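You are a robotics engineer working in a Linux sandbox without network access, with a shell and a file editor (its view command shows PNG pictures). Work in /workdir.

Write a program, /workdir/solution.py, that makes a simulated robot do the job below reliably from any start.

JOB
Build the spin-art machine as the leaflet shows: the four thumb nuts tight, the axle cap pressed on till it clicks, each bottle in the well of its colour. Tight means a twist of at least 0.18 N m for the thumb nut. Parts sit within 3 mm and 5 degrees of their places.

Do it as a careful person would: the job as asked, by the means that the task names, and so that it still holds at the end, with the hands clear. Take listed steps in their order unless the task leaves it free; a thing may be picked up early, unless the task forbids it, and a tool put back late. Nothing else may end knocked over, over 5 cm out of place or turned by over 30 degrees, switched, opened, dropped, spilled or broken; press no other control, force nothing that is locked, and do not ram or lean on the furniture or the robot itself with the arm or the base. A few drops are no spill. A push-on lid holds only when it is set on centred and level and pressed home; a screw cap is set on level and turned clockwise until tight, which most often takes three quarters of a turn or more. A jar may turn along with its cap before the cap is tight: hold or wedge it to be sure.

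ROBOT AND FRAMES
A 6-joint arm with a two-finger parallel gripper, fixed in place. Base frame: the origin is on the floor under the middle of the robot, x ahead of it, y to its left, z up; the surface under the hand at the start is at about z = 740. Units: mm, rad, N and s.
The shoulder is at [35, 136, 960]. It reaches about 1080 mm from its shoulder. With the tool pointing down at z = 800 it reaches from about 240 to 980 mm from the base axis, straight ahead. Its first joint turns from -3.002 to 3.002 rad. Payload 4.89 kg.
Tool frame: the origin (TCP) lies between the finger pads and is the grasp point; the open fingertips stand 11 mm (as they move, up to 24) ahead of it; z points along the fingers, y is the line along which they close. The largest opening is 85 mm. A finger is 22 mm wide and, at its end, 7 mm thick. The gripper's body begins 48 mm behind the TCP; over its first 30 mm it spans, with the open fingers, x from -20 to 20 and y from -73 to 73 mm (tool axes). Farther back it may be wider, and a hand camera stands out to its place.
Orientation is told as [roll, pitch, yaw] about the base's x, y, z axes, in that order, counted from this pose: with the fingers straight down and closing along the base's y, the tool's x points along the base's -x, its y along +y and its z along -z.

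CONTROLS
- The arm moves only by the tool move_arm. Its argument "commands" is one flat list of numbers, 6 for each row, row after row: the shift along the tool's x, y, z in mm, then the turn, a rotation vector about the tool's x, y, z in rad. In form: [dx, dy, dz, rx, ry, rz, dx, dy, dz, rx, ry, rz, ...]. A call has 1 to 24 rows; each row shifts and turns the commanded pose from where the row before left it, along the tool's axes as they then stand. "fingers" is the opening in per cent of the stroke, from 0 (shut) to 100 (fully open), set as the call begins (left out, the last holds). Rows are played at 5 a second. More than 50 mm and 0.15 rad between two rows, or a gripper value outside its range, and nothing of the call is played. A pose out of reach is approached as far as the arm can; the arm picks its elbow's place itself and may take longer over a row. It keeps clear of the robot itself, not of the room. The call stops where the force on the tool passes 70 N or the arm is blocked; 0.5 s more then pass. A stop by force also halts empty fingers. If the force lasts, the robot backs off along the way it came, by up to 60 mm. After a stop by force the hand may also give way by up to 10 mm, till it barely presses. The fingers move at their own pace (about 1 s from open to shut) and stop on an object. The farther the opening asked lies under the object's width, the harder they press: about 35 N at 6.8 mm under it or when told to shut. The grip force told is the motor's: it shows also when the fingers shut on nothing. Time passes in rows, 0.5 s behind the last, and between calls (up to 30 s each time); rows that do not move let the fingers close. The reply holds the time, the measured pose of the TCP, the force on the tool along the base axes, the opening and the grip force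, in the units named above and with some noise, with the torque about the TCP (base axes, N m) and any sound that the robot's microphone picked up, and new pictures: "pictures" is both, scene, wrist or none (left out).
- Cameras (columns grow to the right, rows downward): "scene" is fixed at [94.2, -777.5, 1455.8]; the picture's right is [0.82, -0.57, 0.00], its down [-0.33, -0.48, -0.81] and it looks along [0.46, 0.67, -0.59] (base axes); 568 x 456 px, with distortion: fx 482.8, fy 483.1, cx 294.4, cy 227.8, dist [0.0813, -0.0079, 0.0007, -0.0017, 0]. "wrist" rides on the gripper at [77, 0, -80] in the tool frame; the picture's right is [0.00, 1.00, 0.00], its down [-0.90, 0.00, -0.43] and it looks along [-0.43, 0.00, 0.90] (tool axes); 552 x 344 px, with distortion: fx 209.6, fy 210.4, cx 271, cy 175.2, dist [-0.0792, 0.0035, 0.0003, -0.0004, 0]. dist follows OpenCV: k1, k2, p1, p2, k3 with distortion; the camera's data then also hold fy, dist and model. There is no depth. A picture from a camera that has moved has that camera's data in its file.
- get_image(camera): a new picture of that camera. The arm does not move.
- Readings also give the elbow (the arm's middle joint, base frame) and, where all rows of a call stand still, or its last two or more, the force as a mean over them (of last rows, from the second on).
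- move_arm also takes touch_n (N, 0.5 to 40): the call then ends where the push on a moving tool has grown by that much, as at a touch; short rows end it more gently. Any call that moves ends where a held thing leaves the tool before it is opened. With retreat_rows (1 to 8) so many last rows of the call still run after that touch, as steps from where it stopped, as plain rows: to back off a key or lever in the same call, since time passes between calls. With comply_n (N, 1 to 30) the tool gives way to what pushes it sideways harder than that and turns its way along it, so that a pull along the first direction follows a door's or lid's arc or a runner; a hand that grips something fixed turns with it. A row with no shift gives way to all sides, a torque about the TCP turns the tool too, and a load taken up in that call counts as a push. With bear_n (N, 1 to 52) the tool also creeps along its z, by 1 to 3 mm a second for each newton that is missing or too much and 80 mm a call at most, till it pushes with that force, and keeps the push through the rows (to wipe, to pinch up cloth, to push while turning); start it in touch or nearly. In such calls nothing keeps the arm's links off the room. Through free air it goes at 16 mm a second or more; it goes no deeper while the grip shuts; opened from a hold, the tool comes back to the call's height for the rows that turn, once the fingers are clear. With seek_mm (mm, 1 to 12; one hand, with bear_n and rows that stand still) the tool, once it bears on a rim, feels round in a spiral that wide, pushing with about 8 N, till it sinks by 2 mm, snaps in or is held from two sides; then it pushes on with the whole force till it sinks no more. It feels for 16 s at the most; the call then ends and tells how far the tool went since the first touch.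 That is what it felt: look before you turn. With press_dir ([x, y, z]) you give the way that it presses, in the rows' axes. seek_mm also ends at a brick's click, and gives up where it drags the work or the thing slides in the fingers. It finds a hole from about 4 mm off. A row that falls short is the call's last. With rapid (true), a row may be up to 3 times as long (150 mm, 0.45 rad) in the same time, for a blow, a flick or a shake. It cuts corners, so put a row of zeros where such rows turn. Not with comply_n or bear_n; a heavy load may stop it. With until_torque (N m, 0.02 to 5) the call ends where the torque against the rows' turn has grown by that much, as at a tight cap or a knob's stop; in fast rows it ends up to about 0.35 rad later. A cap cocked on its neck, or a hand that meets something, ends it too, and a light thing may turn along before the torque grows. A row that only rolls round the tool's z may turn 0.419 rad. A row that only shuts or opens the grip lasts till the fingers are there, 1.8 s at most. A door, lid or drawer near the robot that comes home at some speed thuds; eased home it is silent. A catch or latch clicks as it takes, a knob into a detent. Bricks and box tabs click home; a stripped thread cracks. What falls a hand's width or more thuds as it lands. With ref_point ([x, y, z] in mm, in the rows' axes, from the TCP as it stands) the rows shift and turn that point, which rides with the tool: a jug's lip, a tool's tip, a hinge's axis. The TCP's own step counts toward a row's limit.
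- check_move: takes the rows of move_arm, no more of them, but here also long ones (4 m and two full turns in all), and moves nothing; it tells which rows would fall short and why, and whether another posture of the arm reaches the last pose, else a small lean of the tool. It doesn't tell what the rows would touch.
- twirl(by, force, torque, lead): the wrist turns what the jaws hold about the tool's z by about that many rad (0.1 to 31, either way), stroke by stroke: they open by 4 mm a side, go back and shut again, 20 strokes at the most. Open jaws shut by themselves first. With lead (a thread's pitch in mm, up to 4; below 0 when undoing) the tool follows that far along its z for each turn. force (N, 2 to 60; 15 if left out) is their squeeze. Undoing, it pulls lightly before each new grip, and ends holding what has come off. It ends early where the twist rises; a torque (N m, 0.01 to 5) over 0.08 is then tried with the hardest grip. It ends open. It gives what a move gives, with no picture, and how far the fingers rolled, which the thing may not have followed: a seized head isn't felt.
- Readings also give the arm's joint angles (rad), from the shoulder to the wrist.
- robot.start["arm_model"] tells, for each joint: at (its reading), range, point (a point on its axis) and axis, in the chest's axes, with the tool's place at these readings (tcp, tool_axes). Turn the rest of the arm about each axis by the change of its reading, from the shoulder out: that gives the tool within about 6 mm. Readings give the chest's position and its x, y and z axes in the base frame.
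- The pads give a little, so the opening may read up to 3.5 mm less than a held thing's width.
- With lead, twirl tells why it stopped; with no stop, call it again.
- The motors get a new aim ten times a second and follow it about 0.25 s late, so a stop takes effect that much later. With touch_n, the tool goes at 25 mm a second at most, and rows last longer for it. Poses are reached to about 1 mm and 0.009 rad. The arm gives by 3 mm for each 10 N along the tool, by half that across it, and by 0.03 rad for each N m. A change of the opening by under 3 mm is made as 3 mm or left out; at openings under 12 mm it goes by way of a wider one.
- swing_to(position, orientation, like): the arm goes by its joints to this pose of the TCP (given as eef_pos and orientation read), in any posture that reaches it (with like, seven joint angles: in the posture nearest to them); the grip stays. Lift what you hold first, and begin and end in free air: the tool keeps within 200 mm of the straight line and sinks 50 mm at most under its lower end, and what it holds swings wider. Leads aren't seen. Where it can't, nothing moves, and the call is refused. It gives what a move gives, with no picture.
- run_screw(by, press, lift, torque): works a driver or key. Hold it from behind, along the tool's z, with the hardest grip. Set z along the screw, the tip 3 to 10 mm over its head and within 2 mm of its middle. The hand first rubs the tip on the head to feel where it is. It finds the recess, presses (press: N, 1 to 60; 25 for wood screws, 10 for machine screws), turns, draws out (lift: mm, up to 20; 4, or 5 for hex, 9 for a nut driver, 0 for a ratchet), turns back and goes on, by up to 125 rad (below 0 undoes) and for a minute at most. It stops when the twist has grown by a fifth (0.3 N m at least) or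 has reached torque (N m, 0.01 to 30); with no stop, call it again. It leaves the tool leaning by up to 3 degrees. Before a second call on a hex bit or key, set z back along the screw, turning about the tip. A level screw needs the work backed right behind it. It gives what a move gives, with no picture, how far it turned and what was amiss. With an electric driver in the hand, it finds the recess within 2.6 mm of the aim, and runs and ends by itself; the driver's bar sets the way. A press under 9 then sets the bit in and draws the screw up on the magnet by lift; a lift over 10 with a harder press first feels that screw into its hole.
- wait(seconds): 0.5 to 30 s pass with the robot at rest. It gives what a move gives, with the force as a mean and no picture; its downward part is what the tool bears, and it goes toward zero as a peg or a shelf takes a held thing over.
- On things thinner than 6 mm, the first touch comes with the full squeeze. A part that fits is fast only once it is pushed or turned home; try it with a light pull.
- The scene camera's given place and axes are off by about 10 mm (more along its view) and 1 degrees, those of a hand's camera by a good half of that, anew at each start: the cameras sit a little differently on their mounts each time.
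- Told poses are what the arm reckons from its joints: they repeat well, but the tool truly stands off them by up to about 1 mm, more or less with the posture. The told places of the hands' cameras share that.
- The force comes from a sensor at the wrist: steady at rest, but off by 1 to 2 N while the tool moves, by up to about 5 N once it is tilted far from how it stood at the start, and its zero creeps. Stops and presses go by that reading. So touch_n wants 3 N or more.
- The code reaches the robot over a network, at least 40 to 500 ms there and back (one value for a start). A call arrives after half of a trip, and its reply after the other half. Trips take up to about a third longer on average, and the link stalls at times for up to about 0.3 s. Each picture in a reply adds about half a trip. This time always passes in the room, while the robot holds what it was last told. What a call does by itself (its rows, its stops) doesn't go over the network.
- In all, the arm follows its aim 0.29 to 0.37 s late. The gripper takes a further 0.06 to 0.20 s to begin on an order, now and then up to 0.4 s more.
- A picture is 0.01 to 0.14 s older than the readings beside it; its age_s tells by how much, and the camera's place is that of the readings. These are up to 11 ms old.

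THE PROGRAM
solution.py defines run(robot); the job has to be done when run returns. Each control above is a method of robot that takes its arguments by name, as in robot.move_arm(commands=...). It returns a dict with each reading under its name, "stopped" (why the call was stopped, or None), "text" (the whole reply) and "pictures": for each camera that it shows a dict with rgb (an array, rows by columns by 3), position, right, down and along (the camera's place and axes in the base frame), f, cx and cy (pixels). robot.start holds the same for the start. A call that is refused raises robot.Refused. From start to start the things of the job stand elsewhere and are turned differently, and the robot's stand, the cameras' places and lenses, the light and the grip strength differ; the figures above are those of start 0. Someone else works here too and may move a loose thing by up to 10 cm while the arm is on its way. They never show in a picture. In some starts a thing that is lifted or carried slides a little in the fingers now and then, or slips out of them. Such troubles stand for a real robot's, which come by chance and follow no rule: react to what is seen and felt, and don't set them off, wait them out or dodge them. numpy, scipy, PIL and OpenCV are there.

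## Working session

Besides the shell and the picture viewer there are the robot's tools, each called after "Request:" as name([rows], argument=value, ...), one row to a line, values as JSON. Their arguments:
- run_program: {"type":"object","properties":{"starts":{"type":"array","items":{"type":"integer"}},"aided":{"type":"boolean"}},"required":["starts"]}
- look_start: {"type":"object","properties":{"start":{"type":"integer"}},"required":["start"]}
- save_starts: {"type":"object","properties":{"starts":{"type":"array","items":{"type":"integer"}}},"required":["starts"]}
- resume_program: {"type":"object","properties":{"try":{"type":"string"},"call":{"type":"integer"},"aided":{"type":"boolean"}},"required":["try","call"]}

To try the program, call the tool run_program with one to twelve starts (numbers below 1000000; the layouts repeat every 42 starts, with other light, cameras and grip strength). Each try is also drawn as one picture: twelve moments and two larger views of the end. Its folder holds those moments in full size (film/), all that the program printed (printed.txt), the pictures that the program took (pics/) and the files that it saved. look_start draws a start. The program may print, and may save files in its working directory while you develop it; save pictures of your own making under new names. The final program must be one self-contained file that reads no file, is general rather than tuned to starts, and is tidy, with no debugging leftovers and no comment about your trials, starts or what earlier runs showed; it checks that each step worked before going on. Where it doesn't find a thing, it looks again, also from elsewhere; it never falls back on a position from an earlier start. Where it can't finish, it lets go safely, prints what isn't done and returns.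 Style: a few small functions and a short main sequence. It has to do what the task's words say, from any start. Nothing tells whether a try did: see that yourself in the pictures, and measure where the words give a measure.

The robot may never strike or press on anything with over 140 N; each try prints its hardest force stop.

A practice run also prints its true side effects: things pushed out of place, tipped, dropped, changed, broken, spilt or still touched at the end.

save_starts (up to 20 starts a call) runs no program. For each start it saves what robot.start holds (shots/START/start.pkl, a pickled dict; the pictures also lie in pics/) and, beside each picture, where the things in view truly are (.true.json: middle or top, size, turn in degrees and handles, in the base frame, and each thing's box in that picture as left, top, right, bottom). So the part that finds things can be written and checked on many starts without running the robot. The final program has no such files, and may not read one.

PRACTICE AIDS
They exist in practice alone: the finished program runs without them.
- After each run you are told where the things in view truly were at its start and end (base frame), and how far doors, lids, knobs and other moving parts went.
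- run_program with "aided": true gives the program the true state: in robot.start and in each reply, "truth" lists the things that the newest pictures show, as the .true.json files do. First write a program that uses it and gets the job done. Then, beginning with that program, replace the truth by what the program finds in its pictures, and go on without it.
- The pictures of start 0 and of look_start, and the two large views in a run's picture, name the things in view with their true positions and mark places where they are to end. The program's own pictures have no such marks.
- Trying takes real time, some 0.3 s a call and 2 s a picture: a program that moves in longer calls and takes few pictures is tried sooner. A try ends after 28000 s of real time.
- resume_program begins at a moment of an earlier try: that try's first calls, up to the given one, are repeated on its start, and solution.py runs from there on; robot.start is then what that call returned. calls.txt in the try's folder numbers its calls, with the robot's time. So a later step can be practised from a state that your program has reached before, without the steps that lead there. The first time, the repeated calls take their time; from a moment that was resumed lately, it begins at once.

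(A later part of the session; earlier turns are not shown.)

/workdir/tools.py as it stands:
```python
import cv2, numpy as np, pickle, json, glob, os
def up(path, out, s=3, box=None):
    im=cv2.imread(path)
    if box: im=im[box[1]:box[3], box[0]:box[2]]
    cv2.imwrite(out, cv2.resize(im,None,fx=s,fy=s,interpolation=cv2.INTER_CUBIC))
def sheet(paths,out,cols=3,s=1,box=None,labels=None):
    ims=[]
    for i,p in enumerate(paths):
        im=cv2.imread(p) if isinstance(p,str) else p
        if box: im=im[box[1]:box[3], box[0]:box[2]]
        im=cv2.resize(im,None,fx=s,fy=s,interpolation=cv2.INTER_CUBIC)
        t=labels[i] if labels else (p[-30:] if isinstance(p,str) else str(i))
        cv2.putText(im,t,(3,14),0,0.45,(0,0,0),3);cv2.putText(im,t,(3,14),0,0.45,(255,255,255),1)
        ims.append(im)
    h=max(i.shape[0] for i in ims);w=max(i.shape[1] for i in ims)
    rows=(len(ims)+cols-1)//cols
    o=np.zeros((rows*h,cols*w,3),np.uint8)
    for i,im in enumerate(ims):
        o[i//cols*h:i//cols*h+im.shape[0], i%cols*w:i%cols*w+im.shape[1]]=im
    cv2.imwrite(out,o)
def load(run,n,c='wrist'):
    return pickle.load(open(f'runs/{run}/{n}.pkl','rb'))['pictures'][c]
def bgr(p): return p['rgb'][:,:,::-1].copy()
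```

```bash
cd /workdir && ls runs/017_start20 && for s in 20 21 22 23 24 25 26 27 28 29; do echo "== $s"; grep -E "TROUBLE|GIVE UP|DONE|REFRESH|MOVED|plan lean|aside|down at" runs/017_start$s/log.txt | cut -c1-200 | head -30; grep -iE "leant|hardest|side eff" runs/017_start$s/printed.txt | head; done
```

```text
calls.txt
film
film.png
log.txt
pics
printed.txt
r100.pkl
r102.pkl
r105.pkl
r108.pkl
r11.pkl
r115.pkl
r117.pkl
r119.pkl
r122.pkl
r125.pkl
r13.pkl
r133.pkl
r135.pkl
r138.pkl
r141.pkl
r149.pkl
r15.pkl
r152.pkl
r155.pkl
r163.pkl
r165.pkl
r167.pkl
r17.pkl
r170.pkl
r173.pkl
r178.pkl
r182.pkl
r184.pkl
r186.pkl
r189.pkl
r19.pkl
r192.pkl
r197.pkl
r2.pkl
r21.pkl
r221.pkl
r223.pkl
r225.pkl
r228.pkl
r23.pkl
r231.pkl
r258.pkl
r26.pkl
r260.pkl
r262.pkl
r265.pkl
r268.pkl
r293.pkl
r295.pkl
r297.pkl
r300.pkl
r303.pkl
r32.pkl
r329.pkl
r331.pkl
r333.pkl
r336.pkl
r339.pkl
r346.pkl
r348.pkl
r35.pkl
r350.pkl
r353.pkl
r356.pkl
r361.pkl
r365.pkl
r367.pkl
r370.pkl
r373.pkl
r38.pkl
r382.pkl
r385.pkl
r388.pkl
r395.pkl
r397.pkl
r399.pkl
r402.pkl
r405.pkl
r413.pkl
r415.pkl
r417.pkl
r420.pkl
r423.pkl
r428.pkl
r441.pkl
r443.pkl
r445.pkl
r448.pkl
r45.pkl
r451.pkl
r458.pkl
r460.pkl
r462.pkl
r465.pkl
r468.pkl
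r47.pkl
r475.pkl
r477.pkl
r49.pkl
r5.pkl
r52.pkl
r55.pkl
r62.pkl
r64.pkl
r66.pkl
r69.pkl
r7.pkl
r72.pkl
r80.pkl
r82.pkl
r84.pkl
r87.pkl
r9.pkl
r90.pkl
r98.pkl
solution.py
state0.pkl
state1.pkl
state10.pkl
state11.pkl
state12.pkl
state13.pkl
state14.pkl
state15.pkl
state16.pkl
state17.pkl
state18.pkl
state2.pkl
state3.pkl
state4.pkl
state5.pkl
state6.pkl
state7.pkl
state8.pkl
state9.pkl
== 20
    plan lean spacer [993.08 448.65] cost 303.9 [17.6  12.    4.54  0.    0.   -0.17  0.6 ] [-100.    -10.     34.38]
    aside [838.   336.   739.82] pitch -10 [-133.99  -10.      0.  ] tilt 0
    down at 6.0
    plan lean canvas [942.2  546.09] cost 6.4 [56.    5.5   4.01  0.    0.   -0.61  0.  ] [-130.  -35.    0.]
    aside [790.   432.   739.82] pitch -35 [-129.4   -35.01    0.  ] tilt 0
    down at 0.7
    DONE
== 21
    sight crank gear [540.2  17.1] 28.1 1.26 0.7 MOVED 83
    plan lean spacer [904.65 456.47] cost 2.6 [17.6  12.    0.35  0.    0.    0.26  0.  ] [20. 15. -0.]
    aside [838.01 335.96 739.65] pitch 15 [10.23 15.01  0.  ] tilt 0
    down at 0.1
    plan lean spacer [967.57 534.71] cost 7.3 [17.6  12.    3.84  0.    0.   -0.7   0.  ] [-140.  -40.    0.]
    aside [837.94 335.99 739.66] pitch -40 [ 99.31 -39.71   0.  ] tilt 0
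    down at -1.5
    plan lean canvas [607.48 736.08] cost 2.2 [56.    5.5   1.4   0.    0.    0.17  0.  ] [80. 10.  0.]
    aside [549.96 688.   739.81] pitch 10 [82.43  9.97  0.  ] tilt 0
    down at 0.5
    TROUBLE the canvas has shifted in the fingers [703.1 248.2 880.4] 
    aside [550.   240.   739.62] pitch 0 [35.88 -0.    0.  ] tilt 0
    down at -4.9
    plan lean crank [852.38  93.97] cost 0.0 [16.   20.    1.22 35.7   0.    0.    0.  ] [-9.93 -0.    0.  ]
    aside [829.61  27.56 739.62] pitch 0 [15.81 -0.06  0.  ] tilt 0
    down at 0.8
    plan lean orange bottle [809.68 633.63] cost 3.5 [27.   24.    0.52  0.    0.    0.35  0.  ] [30. 20.  0.]
    aside [710.   544.   739.62] pitch 20 [23.   20.11  0.  ] tilt 0
    down at 1.2
    DONE
== 22
    TROUBLE stopped in row 5: the held thing left the tool; the commanded pose is  [ 827.7 -150.   855.4] 
    plan lean canvas [900.97 507.49] cost 3.5 [56.    5.5   0.87  0.    0.    0.35  0.  ] [50. 20.  0.]
    aside [790.01 431.99 739.77] pitch 20 [46.13 19.71  0.  ] tilt 0
    down at 0.3
    plan lean crank [1034.61 -147.76] cost 5.0 [16.   20.    1.57 35.7   0.    0.44  0.  ] [12.21 25.    0.  ]
    aside [ 882.02 -146.31  739.74] pitch 25 [16.32 25.1  -0.  ] tilt 0
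    down at 1.1
    plan lean orange bottle [831.95 576.96] cost 2.7 [27.   24.    1.05  0.    0.    0.26  0.  ] [60. 15.  0.]
    aside [725.92 528.03 739.73] pitch 15 [67.27 15.07  0.  ] tilt 0
    down at 0.5
    DONE
== 23
    plan lean spacer [901.2  449.43] cost 2.6 [17.6  12.    0.35  0.    0.    0.26  0.  ] [20. 15. -0.]
    aside [757.99 464.03 739.34] pitch 15 [20.82 14.9  -0.  ] tilt 0
    down at 0.5
    DONE
== 24
    plan lean spacer [874.87 484.07] cost 1.7 [17.6  12.    0.35  0.    0.    0.17  0.  ] [20. 10.  0.]
    aside [758.   479.99 738.73] pitch 10 [23.58 10.08 -0.  ] tilt 0
    down at -1.1
    plan lean canvas [794.92 635.06] cost 3.6 [56.    5.5   1.22  0.    0.    0.35  0.  ] [70. 20. -0.]
    aside [710.   544.   738.72] pitch 20 [76.15 19.88  0.  ] tilt 0
    down at 0.1
    plan lean crank [884.91 119.68] cost 0.0 [16.   20.    1.75 35.7   0.    0.    0.  ] [24.83 -0.    0.  ]
    aside [897.   -22.89 738.72] pitch 0 [-40.25   0.29   0.  ] tilt 0
    down at 0.4
    DONE
== 25
    sight spacer [905.15 433.21] 0.0 1.27 0.11 MOVED 104
    plan lean spacer [939.81 489.59] cost 4.4 [17.6  12.    0.35  0.    0.    0.44  0.  ] [20. 25.  0.]
    aside [837.99 335.97 739.54] pitch 25 [-10.57  25.21  -0.  ] tilt 0
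    down at 0.3
    TROUBLE the thumb nut is not between the fingers [857.  235.9 768.2] 
    TROUBLE stopped in row 5: the held thing left the tool; the commanded pose is  [539.3 103.2 786.7] 
    plan lean canvas [924.37 568.66] cost 6.4 [56.    5.5   4.01  0.    0.   -0.61  0.  ] [-130.  -35.    0.]
    aside [757.98 480.01 739.63] pitch -35 [-129.57  -35.18    0.  ] tilt 0
    down at 0.4
    plan lean crank [837.25 125.92] cost 0.0 [16.   20.    1.22 35.7   0.    0.    0.  ] [-7.67 -0.    0.  ]
    aside [829.74  27.6  739.56] pitch 0 [15.58  0.4   0.  ] tilt 0
    down at 0.3
    DONE
== 26
    plan lean canvas [990.85 472.95] cost 7.2 [56.    5.5   4.01  0.    0.   -0.7   0.  ] [-130.  -40.    0.]
    plan lean canvas [990.46 473.01] cost 6.1 [56.    5.5   0.7   0.    0.    0.61  0.  ] [32.49 35.   -0.  ]
    plan lean canvas [990.87 473.6 ] cost 7.3 [56.    5.5   3.84  0.    0.   -0.7   0.  ] [-135.52  -40.      0.  ]
    aside [806.   400.   739.74] pitch -40 [-129.47  -39.88    0.  ] tilt 0
    down at 0.5
    plan lean crank [882.87 -22.87] cost 0.0 [16.   20.    1.57 35.7   0.    0.    0.  ] [-8.49 -0.    0.  ]
    aside [881.77 -82.39 739.75] pitch 0 [18.26  0.06  0.  ] tilt 0
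    down at 1.2
    plan lean orange bottle [834.51 585.18] cost 2.6 [27.   24.    0.52  0.    0.    0.26  0.  ] [30. 15.  0.]
    aside [726.09 527.86 739.74] pitch 15 [32.39 15.3  -0.  ] tilt 0
    down at 1.2
    DONE
== 27
    TROUBLE the crank gear is not to be found [ 777.9 -418.4  956.5] 
    TROUBLE the crank gear is not to be found [ 789.6 -412.5  907.5] 
    TROUBLE the crank gear is not to be found [ 766.5 -431.4  951.9] 
    TROUBLE the crank gear is not to be found [ 777.5 -421.7  946.9] 
    TROUBLE the crank gear is not to be found [ 786.8 -411.1  907.8] 
    TROUBLE the crank gear is not to be found [ 777.1 -430.4  951.1] 
    TROUBLE the crank gear is not to be found [ 790.2 -413.6  951.1] 
    TROUBLE the crank gear is not to be found [ 764.4 -434.5  958.2] 
    GIVE UP
== 28
    TROUBLE stopped in row 5: the held thing left the tool; the commanded pose is  [ 822.3 -216.8  843.8] 
    TROUBLE stopped in row 11: the held thing left the tool; the commanded pose is [821.9 -78.4 845. ] 
    TROUBLE the spindle gear has shifted in the fingers [706.2 151.6 860.1] 
    aside [486.01 143.97 739.24] pitch 0 [-150.68   -0.03    0.  ] tilt 0
    down at -4.6
    plan lean crank [827.57  49.87] cost 0.0 [16.   20.    1.22 35.7   0.    0.    0.  ] [-10.35  -0.     0.  ]
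    aside [825.17  -9.79 739.25] pitch 0 [44.68 -0.4   0.  ] tilt 0
    down at 0.5
    DONE
== 29
    plan lean spacer [904.01 286.94] cost 3.0 [17.6  12.    5.06  0.    0.    0.26  0.  ] [-70.  15.  -0.]
    aside [790.04 176.01 739.95] pitch 15 [-80.08  14.9    0.  ] tilt 0
    down at 0.8
    plan lean crank [782.51  -0.48] cost 0.0 [16.   20.    5.59 35.7   0.    0.    0.  ] [14.57 -0.    0.  ]
    aside [793.15  25.72 739.96] pitch 0 [-14.12   0.17   0.  ] tilt 0
    down at 0.8
    DONE
```

```bash
cd /workdir && cat src/p3.py src/p6.py
```

```text
# ---------------------------------------------------------------- the bench

NOWHERE = frame()
LANDMARKS = ('cover', 'thumb nut', 'splash guard', 'purple bottle', 'orange bottle')


class Part:
    """A part of the kit. views: the close pictures that gave its pose, if any."""

    def __init__(self, name, pose):
        self.name, self.kind, self.pose, self.views = name, KINDS[name], pose, []
        self.shell = shell(self.kind)

    def outside(self):
        return carry(self.pose, self.shell)

    def middle(self):
        return carry(self.pose, self.shell.mean(0))

    def upright(self):
        return tilt(self.pose) < .06

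    def sits_on(self, seat):
        """Whether it is on this seat; a thumb nut may be any way down its stud."""
        lowest = -NUT_TRAVEL - 2 if self.name == 'thumb nut' else -3
        turned = abs(wrap(heading(self.pose) - heading(seat))) if self.kind.period == 2 * PI else 0
        return apart(self.pose, seat) < 2.5 and lowest < (self.pose - seat)[2, 3] < 2 and turned < .07 and self.upright()


def shifted(tube, pose):
    x, y, z = carry(pose, (tube.x, tube.y, 0))
    return tube._replace(x=x, y=y, low=tube.low + z, top=tube.top + z)


def cells(points):
    """The indices of the map cells under these points."""
    index = np.clip(((points[..., :2] - CORNER) / CELL + .5).astype(int), 0, np.array(GRID) - 1)
    return index[..., 0], index[..., 1]


def cell_points(z):
    x, y = np.indices(GRID) * CELL + CORNER[:, None, None]
    return np.stack([x, y, np.full(GRID, z)], -1)


def disc(radius):
    return cv2.getStructuringElement(cv2.MORPH_ELLIPSE, (2 * int(radius / CELL) + 1,) * 2)


def footprint(points):
    rim = cv2.convexHull(np.int32(np.stack(cells(points)[::-1], 1)))
    return cv2.fillConvexPoly(np.zeros(GRID, np.uint8), rim, 1) > 0


def pile(heights, pose, tubes, plate=None):
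    """Raises a height map to the tops of these tubes and, if given, of a plate of that thickness."""
    for tube in tubes:
        points = carry(pose, rims(tube._replace(r=tube.r + .5)))
        solid = footprint(points)
        if tube.bore > 20:
            solid &= ~footprint(carry(pose, ring(tube.bore - 1.5, AROUND, tube.top)))
        np.maximum(heights, points[:, 2].max(), out=heights, where=solid)
    if plate is not None:
        points = carry(pose, box_points(((-PLATE[0], -PLATE[1], plate), (*PLATE, plate)), 999))
        np.maximum(heights, points[:, 2].max(), out=heights, where=footprint(points))
    return heights


class Bench:
    """What is known to stand where: the board, the loose and the mounted parts, and all else."""

    def __init__(self, board):
        self.board, self.loose, self.mounted = board, [], []
        self.others, self.top = np.zeros(GRID, np.float32), np.ones(GRID, bool)

    @property
    def table(self):
        return self.board[2, 3] - BOARD_TOP

    def heights(self, without=None):
        """A map of the heights of all that stands on the table; bare table reads 0."""
        heights = pile(self.others.copy(), self.board, BOARD, 0)
        for part in self.loose + self.mounted:
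            if part is not without:
                pile(heights, part.pose, part.kind.tubes, 4 if part.name == 'cover' else None)
        return heights

    def covered(self, without=None):
        """A map of where the board and the known parts stand."""
        covered = pile(np.zeros(GRID), self.board, [], 0) > 0
        for part in self.loose + self.mounted:
            if part is not without:
                covered |= footprint(part.outside())
        return covered

    def may_hold(self, part, spot, radius, poses):
        """Which of these poses a lost part may have: near a spot, not sunk in, and not in a like part's place."""
        middles = poses[:, :3] @ np.r_[part.shell.mean(0), 1]
        fine = self.top[cells(middles)] & (self.others[cells(middles)] < TABLE + 100)
        fine &= np.hypot(*(middles - spot)[:, :2].T) < radius
        x, y, z = (np.linalg.inv(self.board)[:3] @ poses @ np.c_[part.shell, np.ones(len(part.shell))][::6].T).swapaxes(0, 1)
        fine &= (z > np.where((abs(x) < PLATE[0] - 3) & (abs(y) < PLATE[1] - 3), 0, -BOARD_TOP) - 3).all(1)
        for known in self.loose + self.mounted:
            if known is not part and known.kind.marks[0].colour == part.kind.marks[0].colour:
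                x, y, z = carry(np.linalg.inv(known.pose), middles).T
                for tube in known.kind.tubes:
                    fine &= (np.hypot(x - tube.x, y - tube.y) > tube.r + 2) | (z > tube.top + 2) | (z < tube.low - 9)
        return fine

    def sighting(self, part, view, radius):
        """Where a picture shows a part, upright on the table and near its last place; or None."""
        free = ~self.covered(without=part) & self.top & (self.others < TABLE + 30)
        found = sightings(part.kind, [view], self.table,
                          lambda xy: (np.hypot(*(xy - part.pose[:2, 3]).T) < radius) & free[cells(xy)], 1)
        pose, score = max(found, key=lambda entry: entry[1] - apart(entry[0], part.pose) / 400, default=(None, 0))
        if score <= 1.1:
            return None
        pose = best_turn([view], part.kind, fit([view], part.kind.tubes, pose, ON_TABLE)[0])
        pose = fit([view], part.kind.tubes, pose, ON_TABLE, (1.5, 1.5))[0]
        SAY('sight', part.name, pose[:2, 3], round(np.degrees(heading(pose)), 1), round(float(score), 2), round(lock([view], part.kind.tubes, pose, 0)[1], 2), 'MOVED' * int(apart(pose, part.pose) > 10), round(apart(pose, part.pose)))
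        return pose if lock([view], part.kind.tubes, pose, 0)[1] > FOUND else None

    def refresh(self, view, without):
        """Follows the loose parts that someone has moved: those where bare table shows in their place."""
        bare = view.colour('table') * view.free
        for part in self.loose:
            rings = [ring(mark.r, AROUND, mark.z, mark.x, mark.y) for mark in part.kind.marks if mark.shows]
            if part is not without and view.read(bare, view.project(carry(part.pose, rings))).mean(1).max() > .4:
                pose = self.sighting(part, view, 130)
                if pose is not None and apart(pose, part.pose) > 15:
                    SAY('REFRESH', part.name, part.pose[:2, 3], pose[:2, 3])
                    part.pose = pose

    def track(self, view):
        """Follows the board, which slides easily: by its rim, or by the cover and what stands on it.
        Tells whether the picture showed it well enough."""
        names = [part.name for part in self.mounted]
        if 'cover' in names:
            tubes = [] if names.count('thumb nut') == 4 else [tube._replace(low=36) for tube in BOARD[4:]]
            for part in self.mounted[names.index('cover'):]:
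                local = np.linalg.inv(self.board) @ part.pose
                tubes += [shifted(tube, local) for tube in part.kind.tubes if part.name in LANDMARKS]
            board, share = fit([view], tubes, self.board, (3, 3, 0, 0, 0, .03), (8, 5, 3, 1.5, 1.5))
            seen = share > .3
        else:
            board, _, share = fit_board([view], self.board, view.trim)
            seen = share >= 60
        SAY('track', (board - self.board)[:2, 3], round(np.degrees(wrap(heading(board) - heading(self.board))), 2), round(share, 2), board[:2, 3])
        if seen:
            for part in self.mounted:
                part.pose = board @ np.linalg.inv(self.board) @ part.pose
            self.board = board
        return seen

    def survey(self, views, wanted):
        """Finds the wanted parts (a list of names), and maps the walls, the leaflet and other things."""
        points = cell_points(TABLE)
        bare = np.max([view.read(view.colour('table') * view.free, view.project(points)) for view in views], 0)
        bare = cv2.morphologyEx(np.uint8(bare > .5), cv2.MORPH_OPEN, disc(6))
        _, labels, stats, _ = cv2.connectedComponentsWithStats(cv2.dilate(bare, disc(10)))
        bare[labels != 1 + stats[1:, 4].argmax()] = 0
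        top = cv2.fillConvexPoly(np.zeros(GRID, np.uint8), cv2.convexHull(cv2.findNonZero(bare)), 1)
        self.top, near_bare = top > 0, cv2.dilate(bare, disc(75)) & top > 0
        for name in sorted(set(wanted), key=lambda name: (name != 'cover', -KINDS[name].tubes[0].r, name[0] == 'a')):
            taken = self.covered()
            found = sightings(KINDS[name], views, self.table, lambda xy: (near_bare & ~taken)[cells(xy)],
                              wanted.count(name))
            poses = [pose for pose, score in found if score > 1.1] + [NOWHERE] * 4
            self.loose += [Part(name, pose) for pose in poses[:wanted.count(name)]]
        known = cv2.dilate(np.uint8(self.covered()), disc(12))
        self.map_others(bare, cv2.morphologyEx(top & (1 - bare) & (1 - known), cv2.MORPH_OPEN, disc(6)))

    def map_others(self, bare, things):
        """Small things count as low, wide ones as slopes like the leaflet, the table's far sides as walls."""
        wide = cv2.dilate(cv2.morphologyEx(things, cv2.MORPH_OPEN, disc(40)), disc(20)) & things
        depth = np.cumsum(wide, 0) * CELL
        self.others = np.float32(things * (TABLE + 16) + np.minimum(2 * depth, 250) * wide)
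        rows, columns = np.nonzero(bare)
        self.others[rows.max() + 4:] = self.others[:, columns.max() + 4:] = TABLE + 500


# ---------------------------------------------------------------- building

class Builder(Handler):
    def measure_hold(self):
        """Looks how the part sits in the fingers, since it may have slid."""
        view, tubes = self.arm.look(), self.part.kind.tubes
        pose, share = fit([view], tubes, view.tool @ self.held, IN_HAND, (6, 4, 2.5, 1.5, 1.5), carry(view.tool, (0, 0, 12)))
        now = np.linalg.inv(view.tool) @ pose
        SAY('in hand', now[:3, 3], 'change', (now - self.held)[:3, 3], np.degrees(Rotation.from_matrix((now @ np.linalg.inv(self.held))[:3, :3]).as_rotvec()), round(lock([view], tubes, pose, 0)[1], 2))
        if lock([view], tubes, pose, 0)[1] < FOUND:
            self.held = frame(z=12) @ self.held
            raise Trouble(f'the {self.part.name} has shifted in the fingers')
        self.held = now

    def height_over(self, seat):
        return (self.arm.pose @ self.held - seat)[2, 3]

    def sink(self, seat, push):
        """Lowers the held part, and feels for the hole where it is caught. Tells whether it came down."""
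        arm = self.arm
        arm.move(raised(arm.pose, -self.height_over(seat) - 3), step=2.5, touch_n=push)
        SAY('RESULT', self.part.name, 'gap', round(self.height_over(seat), 1), (arm.pose @ self.held - seat)[:2, 3])
        for attempt in range(4):
            if 2.5 < self.height_over(seat) < 9:
                self.measure_hold()
            if self.height_over(seat) < 2.5:
                return True
            if attempt < 3:
                arm.play([STILL] * 2, bear_n=1.25 * push, seek_mm=3)
                SAY('SEEK gap', round(self.height_over(seat), 1), (arm.pose @ self.held - seat)[:2, 3], str(arm.reply['stopped'])[18:40])
        return False

    def twist_to(self, angle, rise=0):
        """Turns the held part about its axis to this heading."""
        here = self.arm.pose @ self.held
        self.arm.go(here @ frame(z=rise, turn=wrap(angle - heading(here))) @ np.linalg.inv(self.held))

    def insert(self, step, seat):
        """Brings the held part over its seat and down onto it. Gives the seat, turned as the part went on."""
        arm, depth = self.arm, step.entry - step.seat
        cost, pose = best_seat(self.room(), self.part, seat, self.held, arm.width + 8)
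        seat = pose @ self.held
        self.travel(raised(pose, depth + 18))
        self.measure_hold()
        pose = seat @ np.linalg.inv(self.held)
        if step.name != 'cover':
            pose = hand(*stance(pose)[:4])
            pose = frame(*(seat - pose @ self.held)[:3, 3]) @ pose
        for rise in (12, 7, 3):
            arm.go(raised(pose, depth + rise))
        SAY('seat cost', round(cost, 1), 'err', stance(arm.pose) - stance(raised(pose, depth + 3)))
        for twist in np.radians((0, *step.twists)):
            if twist:
                SAY('TWIST', np.degrees(twist))
                arm.go(raised(arm.pose, 3))
                self.twist_to(heading(seat) + twist, 3)
            if self.sink(seat, step.push):
                return seat @ frame(turn=twist)
        raise Trouble(f'the {step.name} does not go on')

    def run_down(self, seat, free_turn):
        """Spins a nut down its stud, fast for the turn that is sure to be free and then slowly, until it resists."""
        arm, turned = self.arm, 0
        low = raised(arm.pose, -self.height_over(seat) - NUT_TRAVEL)
        self.held = None
        while turned < 60:
            start = arm.reply['joint angles'][-1]
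            fast = turned < free_turn - .5
            end = min(2.9, start + free_turn - turned) if fast else 2.9
            stopped = arm.roll_to(end, .41 if fast else .13, opening=15, until_torque=.12)
            turned += arm.reply['joint angles'][-1] - start
            if stopped:
                SAY('TURNED', round(turned, 1), arm.reply['wrist_torque'])
                if turned < free_turn - 6:
                    raise Trouble('the thumb nut stops too early')
                return
            if end == 2.9:
                arm.roll_to(-2.9, .41, opening=35)
                if arm.pose[2, 3] > low[2, 3] + 1.5:
                    arm.go(raised(arm.pose, low[2, 3] - arm.pose[2, 3]))
        raise Trouble('the thumb nut does not take')

    def tighten(self):
        """Twists a seated nut with the hardest grip, and reads the twist. Weak fingers slip before the first aim."""
        arm = self.arm
        for aim in (.27, .22, .2, .19, .19):
            arm.roll_to(min(arm.reply['joint angles'][-1], 1), .41, opening=35)
            idle = arm.reply['wrist_torque'][2]
            arm.grip(0)
            if arm.width < 22:
                raise Trouble('the thumb nut is not in the fingers')
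            stopped = arm.roll_to(arm.reply['joint angles'][-1] + .68, .03, until_torque=aim)
            SAY('TIGHT', aim, idle, arm.reply['wrist_torque'][2], arm.reply['gripper_force'], bool(stopped))
            if stopped:
                return
        raise Trouble('the thumb nut is not tight')

    def press_cap(self):
        """Presses on the cap with the shut fingertips, harder and harder, until it clicks."""
        arm = self.arm
        top = hand(*carry(self.part.pose, (0, 0, 15 + finger_length(0))), stance(arm.pose)[3])
        arm.go(raised(top, max(arm.pose[2, 3] - top[2, 3], 12)), opening=0)
        arm.go(raised(top, 6))
        arm.move(raised(top, -4), step=2, touch_n=4)
        pushed = 0
        while 'snap' not in arm.sounds and arm.reply['ft_force'][2] < 56 and pushed < 32:
            arm.play([[0, 0, 2.5, 0, 0, 0], STILL])
            pushed += 2.5
        SAY('PRESS', pushed, arm.reply['ft_force'], arm.sounds)
        arm.play([[0, 0, -pushed / 3 - 8, 0, 0, 0]] * 3)
        arm.grip(30)
        if 'snap' not in arm.sounds:
            raise Trouble('the axle cap did not click')

    def seat_of(self, step):
        keys = [heading(part.pose) - heading(self.bench.board) for part in self.bench.mounted if part.name == step.key]
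        return self.bench.board @ frame(*step.place, step.seat, wrap(sum(keys), PI / 3))

    def fetch(self, seat):
        """Takes the part the way it is mounted, by way of a free spot if it has to."""
        for _ in range(5):
            if self.pick(seat):
                return
            self.set_aside(seat)
        raise Trouble(f'the {self.part.name} cannot be taken upright')

    def put_on(self, step):
        """Puts the part on its seat, lets go, and makes sure that it is there."""
        arm, part, seat = self.arm, self.part, self.seat_of(step)
        self.fetch(seat)
        arm.sounds = ''
        seat = self.insert(step, seat)
        if step.name == 'crank':
            seat = frame(*seat[:3, 3], heading(self.bench.board))
            self.twist_to(heading(seat))
        part.pose = frame(*(arm.pose @ self.held)[:2, 3], seat[2, 3], heading(seat))
        if step.name == 'thumb nut':
            self.run_down(seat, 35)
            self.tighten()
            seat = raised(seat, -NUT_TRAVEL)
        self.let_go()
        if step.name == 'axle cap':
            self.press_cap()
        self.confirm(seat)

    def confirm(self, seat):
        """Checks in a close picture that the part stands on its seat, wherever the board has slid."""
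        part, bench, close = self.part, self.bench, self.arm.look()
        part.pose = seat
        bench.loose.remove(part)
        bench.mounted.append(part)
        self.inspect()
        seen, support = lock([close], part.kind.tubes, part.pose, 2.4)
        SAY('after', (seen - part.pose)[:2, 3], round(support, 2))
        if support < FOUND:
            bench.loose.append(bench.mounted.pop())
            raise Trouble(f'the {part.name} does not look right')

    def finish(self, step):
        """Completes the step for a part that was found on its seat."""
        part, seat = self.part, self.seat_of(step)
        if step.name == 'thumb nut':
            self.pick(seat)
            self.run_down(seat, 0)
            self.tighten()
            self.let_go()
        if step.name == 'axle cap':
            self.travel(hand(*carry(part.pose, (0, 0, 70))))
            self.press_cap()
        self.bench.loose.remove(part)
        self.bench.mounted.append(part)

    def holding(self):
        return self.held is not None and self.arm.reply['gripper_force'] > 3 and self.arm.width > 1.5

    def recover(self, step):
        """After trouble: frees the hand and finds out where the part is."""
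        if self.holding():
            self.set_aside(self.seat_of(step))
            self.inspect()
        else:
            if self.held is not None:
                self.part.pose = self.arm.pose @ self.held
            self.let_go()
            self.inspect()
            self.find(self.seat_of(step))

    def mount(self, step):
        """Does a step of the leaflet, with new attempts after trouble. Tells whether it is done."""
        seat, self.failed = self.seat_of(step), []
        alike = [part for part in self.bench.loose if part.name == step.name]
        self.part = min(alike, key=lambda part: apart(part.pose, seat) + self.hardness(part))
        for attempt in range(8):
            try:
                if attempt or self.part.pose is NOWHERE:
                    self.recover(step)
                if self.part.sits_on(self.seat_of(step)):
                    SAY('FINISH')
                    self.finish(step)
                else:
                    self.put_on(step)
                return True
            except (Trouble, self.arm.robot.Refused) as trouble:
                SAY('TROUBLE', str(trouble)[:70], self.arm.pose[:3, 3], self.arm.sounds)
                print(f'{step.name}: {trouble}')
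        if self.holding():
            self.set_aside(seat)
        return False


# ---------------------------------------------------------------- getting ready

def find_board(arm):
    for x, y in ((560, 130), (680, 130), (560, -100), (560, 350), (440, 130)):
        arm.go(hand(x, y, 1100), opening=85)
        board = rough_board(arm.look())
        if board is not None:
            return board
    raise Trouble('the board is not to be seen')


def feel_height(arm, spot):
    above = hand(*spot[:3, 3], wrap(heading(spot) + PI / 2, PI)) @ frame(z=-finger_length(0))
    arm.go(raised(above, 100), opening=0)
    arm.go(raised(above, 14))
    touched = arm.move(raised(above, -8), step=1, touch_n=4)
    height = arm.pose[2, 3] - finger_length(0)
    arm.go(raised(above, 100))
    if not touched:
        raise Trouble('the board is not felt')
    return height


def set_up(arm):
    """Finds the board, the camera's true place on the hand, and the parts."""
    board = find_board(arm)
    wide, close = look_around(arm, board), []
    for z, yaw in ((1000, 0), (890, 0), (890, 1.3), (890, 2.4), (890, -1.3)):
        arm.go(hand(*board[:2, 3], z, yaw))
        close.append(arm.look())
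    board, arm.trim, _ = fit_board(wide + close, board, arm.trim, calibrate=True)
    collars = [sum(view.read(view.colour('brass'), view.project(carry(pose, ring(8, AROUND, 9, *AXLE)))).sum()
                   for view in close) for pose in (board, board @ frame(turn=PI))]
    board = board @ frame(turn=PI * np.argmax(collars))
    board[2, 3] = feel_height(arm, board @ frame(-20, 45))
    board, arm.trim, agree = fit_board(wide + close, board, arm.trim, calibrate=True)
    SAY('board', board[:3, 3], np.degrees(heading(board)), arm.trim, agree)
    if agree < 400:
        raise Trouble('the board is not seen well enough')
    bench = Bench(board)
    bench.survey(wide, [step.name for step in STEPS])
    return bench


def withdraw(arm):
    """Opens the hand and lifts it clear of everything."""
    arm.grip(arm.width + GAP)
    arm.move(drawn_in(raised(arm.pose, max(1020 - arm.pose[2, 3], 0))))


def run(robot):
    arm, steps = Arm(robot), list(STEPS)
    try:
        builder = Builder(arm, set_up(arm))
        while steps and builder.mount(steps[0]):
            steps.pop(0)
    except (Trouble, robot.Refused) as trouble:
        print(f'Stopped: {trouble}')
    withdraw(arm)
    print('Not done: ' + ', '.join(step.name for step in steps) if steps else 'The machine is built.')
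```

```bash
cd /workdir && cat runs/017_start27/printed.txt | tail -15; grep -v "^ *[0-9]* \(move\|check\)" runs/017_start27/log.txt | cut -c1-200 | sed -n 1,90p; cat dv.py; cat src/dev.py
```

```text
crank gear: the crank gear is not to be found
crank gear: the crank gear is not to be found
crank gear: the crank gear is not to be found
crank gear: the crank gear is not to be found
crank gear: the crank gear is not to be found
crank gear: the crank gear is not to be found
crank gear: the crank gear is not to be found
crank gear: the crank gear is not to be found
#1 move_arm n=2 {'fingers': 100.0} -> t=1.3 p=[559.8, 129.5, 1099.8] o=[-0.002, 0.0, 0.002] F=[0.1, -0.2, 0.5] T=[0.04, 0.01, -0.01] w=85.1 g=0.1 stop=None 
#2 move_arm n=1 {'pictures': 'wrist'} -> t=2.7 p=[559.8, 129.4, 1099.9] o=[0.0, 0.0, 0.002] F=[0.11, -0.18, 0.28] T=[0.01, -0.01, 0.0] w=85.1 g=0.1 stop=None 
#3 move_arm n=1 {'fingers': 100.0} -> t=4.2 p=[559.8, 129.4, 1099.9] o=[0.0, 0.0, 0.0] F=[0.1, -0.18, 0.29] T=[0.01, 0.0, -0.01] w=85.1 g=0.0 stop=None 
#4 move_arm n=3 {} -> t=6.0 p=[502.6, 136.2, 1020.5] o=[0.0, 0.0, 0.0] F=[0.3, -0.1, 0.3] T=[0.04, 0.06, 0.01] w=85.1 g=0.1 stop=None 
#5 move_arm n=1 {'pictures': 'wrist'} -> t=7.3 p=[502.3, 136.1, 1020.4] o=[0.0, 0.0, 0.002] F=[0.46, 0.09, 0.48] T=[0.01, 0.07, 0.01] w=85.1 g=0.0 stop=None 
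#6 move_arm n=8 {} -> t=10.3 p=[503.4, 435.4, 1020.1] o=[-0.002, 0.0, 0.002] F=[0.2, 0.2, 0.3] T=[-0.02, 0.03, -0.02] w=85.1 g=0.0 stop=None 
#7 move_arm n=1 {'pictures': 'wrist'} -> t=11.7 p=[503.4, 435.1, 1019.7] o=[0.0, 0.0, 0.0] F=[0.24, 0.13, 0.23] T=[-0.03, 0.02, -0.02] w=85.1 g=0.1 stop=None 
#8 move_arm n=7 {} -> t=14.4 p=[752.7, 464.3, 1019.5] o=[0.0, 0.002, 0.002] F=[0.2, 0.0, 0.1] T=[0.01, 0.01, 0.0] w=85.1 g=0.1 stop=None 
#9 move_arm n=1 {'pictures': 'wrist'} -> t=15.7 p=[752.5, 464.4, 1019.5] o=[0.0, 0.0, 0.002] F=[0.06, 0.25, 0.32] T=[-0.03, 0.02, 0.01] w=85.1 g=0.0 stop=None 
#10 move_arm n=9 {} -> t=19.1 p=[751.4, 134.6, 1021.1] o=[0.0, 0.0, 0.0] F=[0.2, 0.4, -0.1] T=[-0.06, 0.04, 0.0] w=85.1 g=0.0 stop=None 
#11 move_arm n=1 {'pictures': 'wrist'} -> t=20.4 p=[751.3, 135.1, 1021.1] o=[0.0, 0.0, 0.0] F=[0.23, 0.4, 0.06] T=[-0.07, 0.04, 0.0] w=85.1 g=0.1 stop=None 
#12 move_arm n=9 {} -> t=23.6 p=[750.4, -194.2, 1019.7] o=[0.002, 0.0, -0.007] F=[0.0, 0.1, 0.4] T=[-0.02, 0.01, -0.01] w=85.1 g=0.1 stop=None 
#13 move_arm n=1 {'pictures': 'wrist'} -> t=25.0 p=[750.5, -194.0, 1019.7] o=[0.0, 0.0, -0.007] F=[-0.06, 0.35, 0.38] T=[-0.04, -0.01, 0.0] w=85.1 g=0.1 stop=None 
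#14 move_arm n=7 {} -> t=27.7 p=[501.9, -165.7, 1019.9] o=[0.0, -0.005, 0.0] F=[0.4, -0.3, 0.2] T=[0.06, 0.07, 0.01] w=85.1 g=0.1 stop=None 
#15 move_arm n=1 {'pictures': 'wrist'} -> t=29.1 p=[502.3, -165.8, 1019.8] o=[0.0, -0.002, -0.001] F=[0.36, -0.19, 0.14] T=[0.04, 0.07, 0.01] w=85.1 g=0.0 stop=None 
#16 move_arm n=10 {} -> t=32.4 p=[701.0, 136.7, 999.5] o=[-0.002, 0.0, -0.001] F=[0.0, -0.3, 0.3] T=[0.05, -0.01, 0.0] w=85.1 g=0.0 stop=None 
#17 move_arm n=1 {'pictures': 'wrist'} -> t=33.7 p=[700.9, 136.2, 999.6] o=[0.0, -0.002, -0.001] F=[-0.05, -0.39, 0.41] T=[0.07, -0.02, 0.0] w=85.1 g=0.1 stop=None 
#18 move_arm n=3 {} -> t=35.7 p=[702.2, 135.0, 890.3] o=[0.0, 0.003, 0.011] F=[0.0, 0.6, 0.4] T=[-0.07, 0.0, 0.0] w=85.1 g=0.1 stop=None 
#19 move_arm n=1 {'pictures': 'wrist'} -> t=37.1 p=[702.2, 135.0, 890.3] o=[0.0, 0.003, 0.011] F=[-0.11, 0.18, 0.57] T=[-0.02, -0.02, 0.0] w=85.1 g=0.1 stop=None 
#20 move_arm n=10 {} -> t=40.5 p=[702.1, 135.1, 890.2] o=[0.001, 0.003, 1.295] F=[0.5, -0.2, 0.5] T=[0.04, 0.07, 0.0] w=85.1 g=0.0 stop=None 
#21 move_arm n=1 {'pictures': 'wrist'} -> t=41.8 p=[702.1, 135.1, 890.2] o=[0.002, 0.003, 1.293] F=[0.52, -0.08, 0.61] T=[0.02, 0.06, 0.0] w=85.1 g=0.0 stop=None 
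#22 move_arm n=9 {} -> t=44.9 p=[702.1, 135.3, 890.2] o=[-0.002, -0.002, 2.405] F=[0.3, -0.2, 0.4] T=[0.02, 0.05, 0.0] w=85.1 g=0.0 stop=None 
#23 move_arm n=1 {'pictures': 'wrist'} -> t=46.3 p=[702.1, 135.3, 890.2] o=[-0.002, -0.002, 2.405] F=[0.45, -0.11, 0.26] T=[0.02, 0.08, 0.0] w=85.1 g=0.0 stop=None 
#24 move_arm n=24 {} -> t=52.6 p=[702.2, 135.4, 890.3] o=[0.004, -0.004, -0.665] F=[0.3, 0.5, 0.2] T=[-0.07, 0.06, 0.0] w=85.1 g=0.0 stop=None 
#25 move_arm n=5 {} -> t=54.7 p=[702.2, 135.4, 890.4] o=[0.004, -0.004, -1.302] F=[0.4, 0.0, 0.3] T=[0.0, 0.06, 0.01] w=85.1 g=0.1 stop=None 
#26 move_arm n=1 {'pictures': 'wrist'} -> t=56.0 p=[702.2, 135.3, 890.4] o=[0.004, -0.002, -1.3] F=[0.44, -0.04, 0.27] T=[0.02, 0.08, 0.0] w=85.1 g=0.0 stop=None 
#27 move_arm n=11 {'fingers': 0.0} -> t=60.0 p=[753.1, 160.0, 891.7] o=[0.0, 0.0, -0.002] F=[0.0, 0.0, -0.1] T=[0.01, 0.0, 0.0] w=0.0 g=25.4 stop=None 
#28 move_arm n=3 {} -> t=61.6 p=[752.6, 160.1, 805.5] o=[0.0, 0.0, -0.002] F=[0.3, 0.1, 0.5] T=[-0.01, 0.05, 0.0] w=0.0 g=25.0 stop=None 
#29 move_arm n=22 {'touch_n': 4} -> t=66.2 p=[752.7, 160.2, 792.0] o=[0.0, 0.0, -0.002] F=[-0.1, 0.2, 0.8] T=[-0.03, -0.05, 0.01] w=0.0 g=20.9 stop=stopped in row 18: the force on the tool changed by 
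#30 move_arm n=3 {} -> t=67.9 p=[752.5, 160.4, 891.4] o=[0.0, -0.002, -0.002] F=[-0.1, 0.1, 0.2] T=[0.0, -0.01, -0.02] w=0.0 g=25.0 stop=None 
    board [707.89 140.23 768.02] -90.00808708679735 [-2.08  2.76  7.39  1.15 -0.35 -0.55] 1198
    STATE 0 call 30
    ===== double gear
    plan double gear [ 747.83 -249.18] cost 0.0
#31 move_arm n=11 {'fingers': 33.76} -> t=81.9 p=[749.4, -250.5, 857.8] o=[0.005, 0.007, -0.348] F=[0.4, 0.1, 0.3] T=[-0.01, 0.07, 0.01] w=28.9 g=0.0 stop=None 
#32 move_arm n=1 {'pictures': 'wrist'} -> t=83.3 p=[749.5, -250.0, 857.8] o=[0.004, 0.007, -0.348] F=[0.57, 0.35, 0.38] T=[-0.02, 0.1, 0.01] w=28.9 g=0.1 stop=None 
    sight double gear [ 746.9  -249.09] 21.7 1.31 0.4  1
#33 move_arm n=3 {} -> t=85.7 p=[747.1, -249.0, 801.9] o=[-0.007, -0.002, -0.321] F=[0.3, 0.1, 0.3] T=[-0.01, 0.06, 0.02] w=28.9 g=0.0 stop=None 
#34 move_arm n=5 {'touch_n': 5} -> t=87.9 p=[747.5, -248.8, 784.4] o=[0.002, -0.002, -0.321] F=[0.1, 0.1, 0.6] T=[-0.01, 0.01, 0.0] w=28.9 g=0.2 stop=None 
#35 move_arm n=1 {'pictures': 'wrist'} -> t=89.2 p=[747.4, -248.7, 784.4] o=[0.002, -0.002, -0.321] F=[0.12, 0.1, 0.45] T=[-0.01, 0.02, 0.01] w=28.9 g=0.1 stop=None 
    close [0.24 0.46 0.25] tool [ 0.36 -0.1  44.13] turn 0.01 0.34
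#36 move_arm n=2 {'fingers': 8.47} -> t=91.9 p=[747.2, -249.3, 784.4] o=[0.004, -0.002, -0.316] F=[0.21, 0.23, 0.26] T=[-0.03, 0.02, 0.01] w=17.5 g=27.2 stop=None 
#37 move_arm n=20 {} -> t=97.3 p=[708.5, 143.1, 858.1] o=[0.002, -0.003, 0.872] F=[0.5, 0.1, -0.1] T=[-0.01, 0.07, 0.01] w=17.5 g=27.3 stop=None 
#38 move_arm n=1 {'pictures': 'wrist'} -> t=98.6 p=[708.5, 142.9, 858.1] o=[0.002, -0.003, 0.872] F=[0.54, 0.21, -0.03] T=[-0.02, 0.05, 0.01] w=17.5 g=27.4 stop=None 
    in hand [ 0.19  0.44 44.06] change [-0.17  0.54 -0.07] [-0.06 -0.03  0.28] 0.47
#39 move_arm n=1 {} -> t=100.2 p=[708.5, 143.0, 853.5] o=[0.0, 0.005, 0.873] F=[0.5, 0.2, 0.0] T=[-0.02, 0.07, 0.0] w=17.5 g=27.3 stop=None 
#40 move_arm n=1 {} -> t=101.6 p=[708.2, 142.3, 848.3] o=[0.003, -0.003, 0.881] F=[0.6, 0.3, 0.2] T=[-0.04, 0.09, 0.01] w=17.5 g=27.5 stop=None 
#41 move_arm n=1 {} -> t=102.9 p=[708.2, 142.2, 844.2] o=[0.0, 0.005, 0.873] F=[0.4, 0.0, -0.3] T=[0.0, 0.06, -0.01] w=17.5 g=27.3 stop=None 
    seat cost 7.9 err [-0.15 -0.4   0.12 -0.   -0.    0.  ]
#42 move_arm n=15 {'touch_n': 8} -> t=107.0 p=[708.6, 142.9, 812.2] o=[0.0, 0.005, 0.873] F=[-1.2, -0.1, 7.2] T=[0.0, 0.07, -0.03] w=17.5 g=27.7 stop=None 
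    RESULT double gear gap 0.1 [0.11 0.13]
#43 move_arm n=2 {'fingers': 30.59} -> t=109.7 p=[708.5, 142.9, 812.2] o=[0.0, 0.005, 0.873] F=[0.12, 0.03, 0.57] T=[-0.01, 0.02, 0.0] w=27.0 g=0.0 stop=None 
#44 move_arm n=4 {} -> t=111.7 p=[708.4, 142.7, 839.9] o=[0.0, 0.004, 0.873] F=[0.8, 0.0, -0.1] T=[0.0, 0.13, -0.02] w=27.0 g=0.2 stop=None 
#45 move_arm n=1 {'pictures': 'wrist'} -> t=113.1 p=[708.4, 142.7, 839.7] o=[0.0, 0.005, 0.873] F=[0.77, 0.09, -0.16] T=[0.01, 0.1, -0.01] w=27.0 g=0.1 stop=None 
#46 move_arm n=9 {'fingers': 100.0} -> t=116.3 p=[736.8, 140.4, 934.0] o=[-0.002, -0.004, 0.002] F=[0.1, 0.3, -0.2] T=[-0.05, 0.01, 0.01] w=85.1 g=0.0 stop=None 
#47 move_arm n=1 {'pictures': 'wrist'} -> t=117.7 p=[736.7, 140.2, 934.2] o=[0.0, -0.004, 0.002] F=[0.03, -0.06, 0.11] T=[0.01, -0.02, 0.01] w=85.1 g=0.0 stop=None 
    track [0.06 0.04] 0.02 180 [707.95 140.28]
    after [0. 0.] 0.49
    STATE 1 call 47
    ===== spindle gear
    plan spindle gear [473.69  31.55] cost 0.0
#48 move_arm n=9 {'fingers': 32.35} -> t=121.4 p=[473.9, 32.0, 858.4] o=[0.003, -0.004, -0.522] F=[0.5, 0.7, -0.1] T=[-0.09, 0.07, 0.0] w=27.4 g=0.0 stop=None 
#49 move_arm n=1 {'pictures': 'wrist'} -> t=122.7 p=[474.0, 32.0, 858.4] o=[0.0, -0.004, -0.524] F=[0.48, 0.71, -0.06] T=[-0.11, 0.09, 0.0] w=27.4 g=0.0 stop=None 
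    sight spindle gear [474.06  32.21] 37.5 1.3 0.45  1
#50 move_arm n=2 {} -> t=124.8 p=[474.1, 32.1, 828.9] o=[-0.002, 0.007, -0.569] F=[0.5, 0.0, 0.5] T=[-0.01, 0.05, 0.01] w=27.4 g=0.1 stop=None 
#51 move_arm n=10 {'touch_n': 5} -> t=127.9 p=[474.2, 32.1, 789.9] o=[0.0, -0.002, -0.569] F=[0.2, 0.0, 0.4] T=[-0.02, 0.04, 0.0] w=27.4 g=0.1 stop=None 
#52 move_arm n=1 {'pictures': 'wrist'} -> t=129.2 p=[474.2, 32.1, 789.9] o=[0.0, -0.002, -0.569] F=[0.22, 0.06, 0.42] T=[0.0, 0.03, 0.01] w=27.4 g=0.1 stop=None 
    close [0.02 0.2  1.41] tool [ 0.37  0.2  48.47] turn -0.92 0.56
#53 move_arm n=2 {'fingers': 7.06} -> t=131.7 p=[474.2, 32.1, 789.9] o=[0.0, -0.002, -0.569] F=[0.25, 0.08, 0.47] T=[-0.02, 0.05, 0.01] w=15.6 g=25.6 stop=None 
#54 move_arm n=17 {} -> t=136.5 p=[707.5, 201.3, 860.9] o=[-0.009, -0.002, 1.412] F=[0.1, -0.1, 0.0] T=[0.01, 0.01, -0.01] w=15.6 g=26.4 stop=None 
#55 move_arm n=1 {'pictures': 'wrist'} -> t=137.8 p=[707.5, 201.3, 860.8] o=[0.0, -0.004, 1.412] F=[0.2, -0.07, 0.0] T=[0.01, 0.01, 0.0] w=15.6 g=26.2 stop=None 
    in hand [ 0.11  0.26 48.48] change [-0.25  0.06  0.01] [ 0.17 -0.27 -0.27] 0.4
#56 move_arm n=1 {} -> t=139.4 p=[708.3, 200.0, 853.6] o=[0.0, -0.004, 1.412] F=[0.3, 0.1, 0.2] T=[-0.01, 0.05, 0.0] w=15.6 g=26.5 stop=None 
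#57 move_arm n=1 {} -> t=140.8 p=[708.3, 200.1, 848.7] o=[-0.007, 0.007, 1.403] F=[0.4, -0.1, 0.2] T=[0.02, 0.06, 0.0] w=15.6 g=26.6 stop=None 
#58 move_arm n=1 {} -> t=142.0 p=[708.5, 201.0, 844.3] o=[0.0, -0.005, 1.403] F=[0.4, -0.2, 0.1] T=[0.04, 0.04, 0.01] w=15.6 g=26.0 stop=None 
    seat cost 6.4 err [ 0.29  0.65 -0.19 -0.    0.01  0.  ]
#59 move_arm n=13 {'touch_n': 8} -> t=145.9 p=[708.3, 200.7, 818.1] o=[0.0, -0.003, 1.403] F=[0.2, 0.2, 1.1] T=[-0.01, -0.01, 0.0] w=15.6 g=26.7 stop=stopped in row 13: the force on the tool changed b
    RESULT spindle gear gap 1.6 [0.12 0.5 ]
#60 move_arm n=2 {'fingers': 28.35} -> t=147.9 p=[708.2, 200.7, 818.1] o=[0.0, -0.003, 1.403] F=[0.24, 0.03, 0.48] T=[0.0, 0.02, 0.01] w=24.7 g=0.1 stop=None 
#61 move_arm n=4 {} -> t=149.9 p=[708.0, 200.7, 847.5] o=[0.0, -0.003, 1.403] F=[0.3, 0.1, -0.5] T=[-0.01, 0.04, -0.01] w=24.7 g=0.0 stop=None 
#62 move_arm n=1 {'pictures': 'wrist'} -> t=151.3 p=[708.1, 200.7, 847.5] o=[0.0, -0.003, 1.403] F=[0.17, 0.13, -0.6] T=[-0.02, 0.04, -0.01] w=24.7 g=0.0 stop=None 
#63 move_arm n=12 {'fingers': 100.0} -> t=155.3 p=[737.9, 140.3, 935.2] o=[0.002, 0.0, 0.002] F=[0.2, 0.2, 0.1] T=[-0.04, 0.03, 0.0] w=84.7 g=0.0 stop=None 
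#64 move_arm n=1 {'pictures': 'wrist'} -> t=156.7 p=[738.1, 140.7, 935.2] o=[0.002, 0.0, 0.002] F=[0.21, 0.09, 0.06] T=[-0.01, 0.04, 0.0] w=84.7 g=0.0 stop=None 
    track [-0.05 -0.02] -0.02 180 [707.9  140.26]
    after [0.  1.2] 0.47
    STATE 2 call 64
    ===== crank gear
#65 move_arm n=2 {'fingers': 100.0} -> t=158.6 p=[738.1, 140.7, 935.2] o=[0.002, 0.0, 0.002] F=[0.21, 0.09, 0.07] T=[-0.01, 0.05, 0.0] w=84.7 g=0.1 stop=None 
#66 move_arm n=4 {} -> t=160.5 p=[738.4, 140.6, 964.9] o=[0.002, 0.0, 0.002] F=[0.3, 0.4, 0.1] T=[-0.06, 0.04, -0.01] w=84.7 g=0.0 stop=None 
#67 move_arm n=1 {'fingers': 100.0} -> t=162.1 p=[737.7, 139.7, 935.2] o=[0.002, 0.0, 0.002] F=[0.4, -0.2, 0.7] T=[0.03, 0.06, 0.01] w=84.7 g=0.1 stop=None 
import sys,pickle,json,time,re,glob
for k in sorted(glob.glob("/workdir/src/p?.py")): exec(open(k).read())
exec(open("/workdir/src/dev.py").read())
from tools import sheet
np.set_printoptions(precision=2,suppress=True,linewidth=200)
def rep(run,n): return pickle.load(open(f'/workdir/runs/{run}/r{n}.pkl','rb'))
def nums(s): return np.array([float(x) for x in re.findall(r'-?\d+\.?\d*(?:e-?\d+)?',s)])
def info(run):
    l=[l for l in open(f'/workdir/runs/{run}/log.txt') if l.strip().startswith('board')][0];x=nums(l.split('np.')[0])
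    return frame(*x[:3],np.radians(x[3])),x[4:10]
def marks(run,key):
    """(last picture number, step name, line) for log lines starting with key"""
    out=[];n=0;name=''
    for l in open(f'/workdir/runs/{run}/log.txt'):
        if l.startswith('#') and 'pictures' in l[:90]: n=int(l[1:].split()[0])
        t=l.strip()
        if t.startswith('====='): name=t[6:]
        if t.startswith(key): out.append((n,name,t))
    return out
def draw(v,tubes,pose,w=380,pad=10,gain=True,dots=True):
    P,_=outline(tubes,carry(np.linalg.inv(pose),v.eye));uv=v.project(carry(pose,P));ok=v.read(v.free,uv)>0
    lo=np.clip(uv.min(0)-pad,0,[540,330]).astype(int);hi=np.clip(uv.max(0)+pad,lo+8,[551,343]).astype(int)
    s=w/(hi-lo).max();im=v.picture['rgb'][lo[1]:hi[1],lo[0]:hi[0],::-1].astype(np.float32)
    im=np.uint8(255*np.clip(im/np.percentile(im,99.5),0,1)**.7);im=cv2.resize(im,None,fx=s,fy=s,interpolation=cv2.INTER_CUBIC)
    if dots:
      for p,o in zip(uv,ok): cv2.circle(im,tuple(np.round(((p-lo+0.5)*s-0.5)*4).astype(int)),3,(255,255,0) if o else (255,0,255),-1,cv2.LINE_AA,2)
    return im


class Log:
    """dev only: prints every call and keeps replies with pictures"""
    def __init__(s,robot): s.r=robot; s.start=robot.start; s.Refused=robot.Refused; s.n=0; s.f=open('log.txt','w')
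    def __getattr__(s,name):
        def call(**k):
            import pickle
            r=getattr(s.r,name)(**k); s.n+=1
            if name=='check_move':
                if 'every row' not in r['text']: s.say('CHECK',r['text'][:200].replace('\n',' '))
                return r
            kk={a:(round(b,2) if isinstance(b,float) else b) for a,b in k.items() if a!='commands'}
            t=r['text'].split('\n')
            extra=[l for l in t if not l.startswith('stopped in') and not any(l.startswith(p) for p in('clock','eef_pos','orientation','ft_force','wrist_torque','width','gripper_force','joint','elbow','mean force','chest'))]
            print(f"#{s.n} {name} n={len(k.get('commands',[]))//6} {kk} -> t={r.get('clock')} p={r.get('eef_pos')} o={r.get('orientation')} F={r.get('mean force') or r.get('ft_force')} T={r.get('wrist_torque')} w={r.get('width')} g={r.get('gripper_force')} stop={r['stopped']} {' | '.join(extra)[:400]}",file=s.f,flush=True)
            if r.get('pictures'): pickle.dump(dict(r),open(f'r{s.n}.pkl','wb'))
            return r
        return call
    def say(s,*a): print('   ',*a,file=s.f,flush=True)
np.set_printoptions(precision=2,suppress=True,linewidth=200)
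LOG=[None]
def SAY(*a):
    if LOG[0]: LOG[0].say(*a)
    elif LOG[1:]: print('   ',*a)
```

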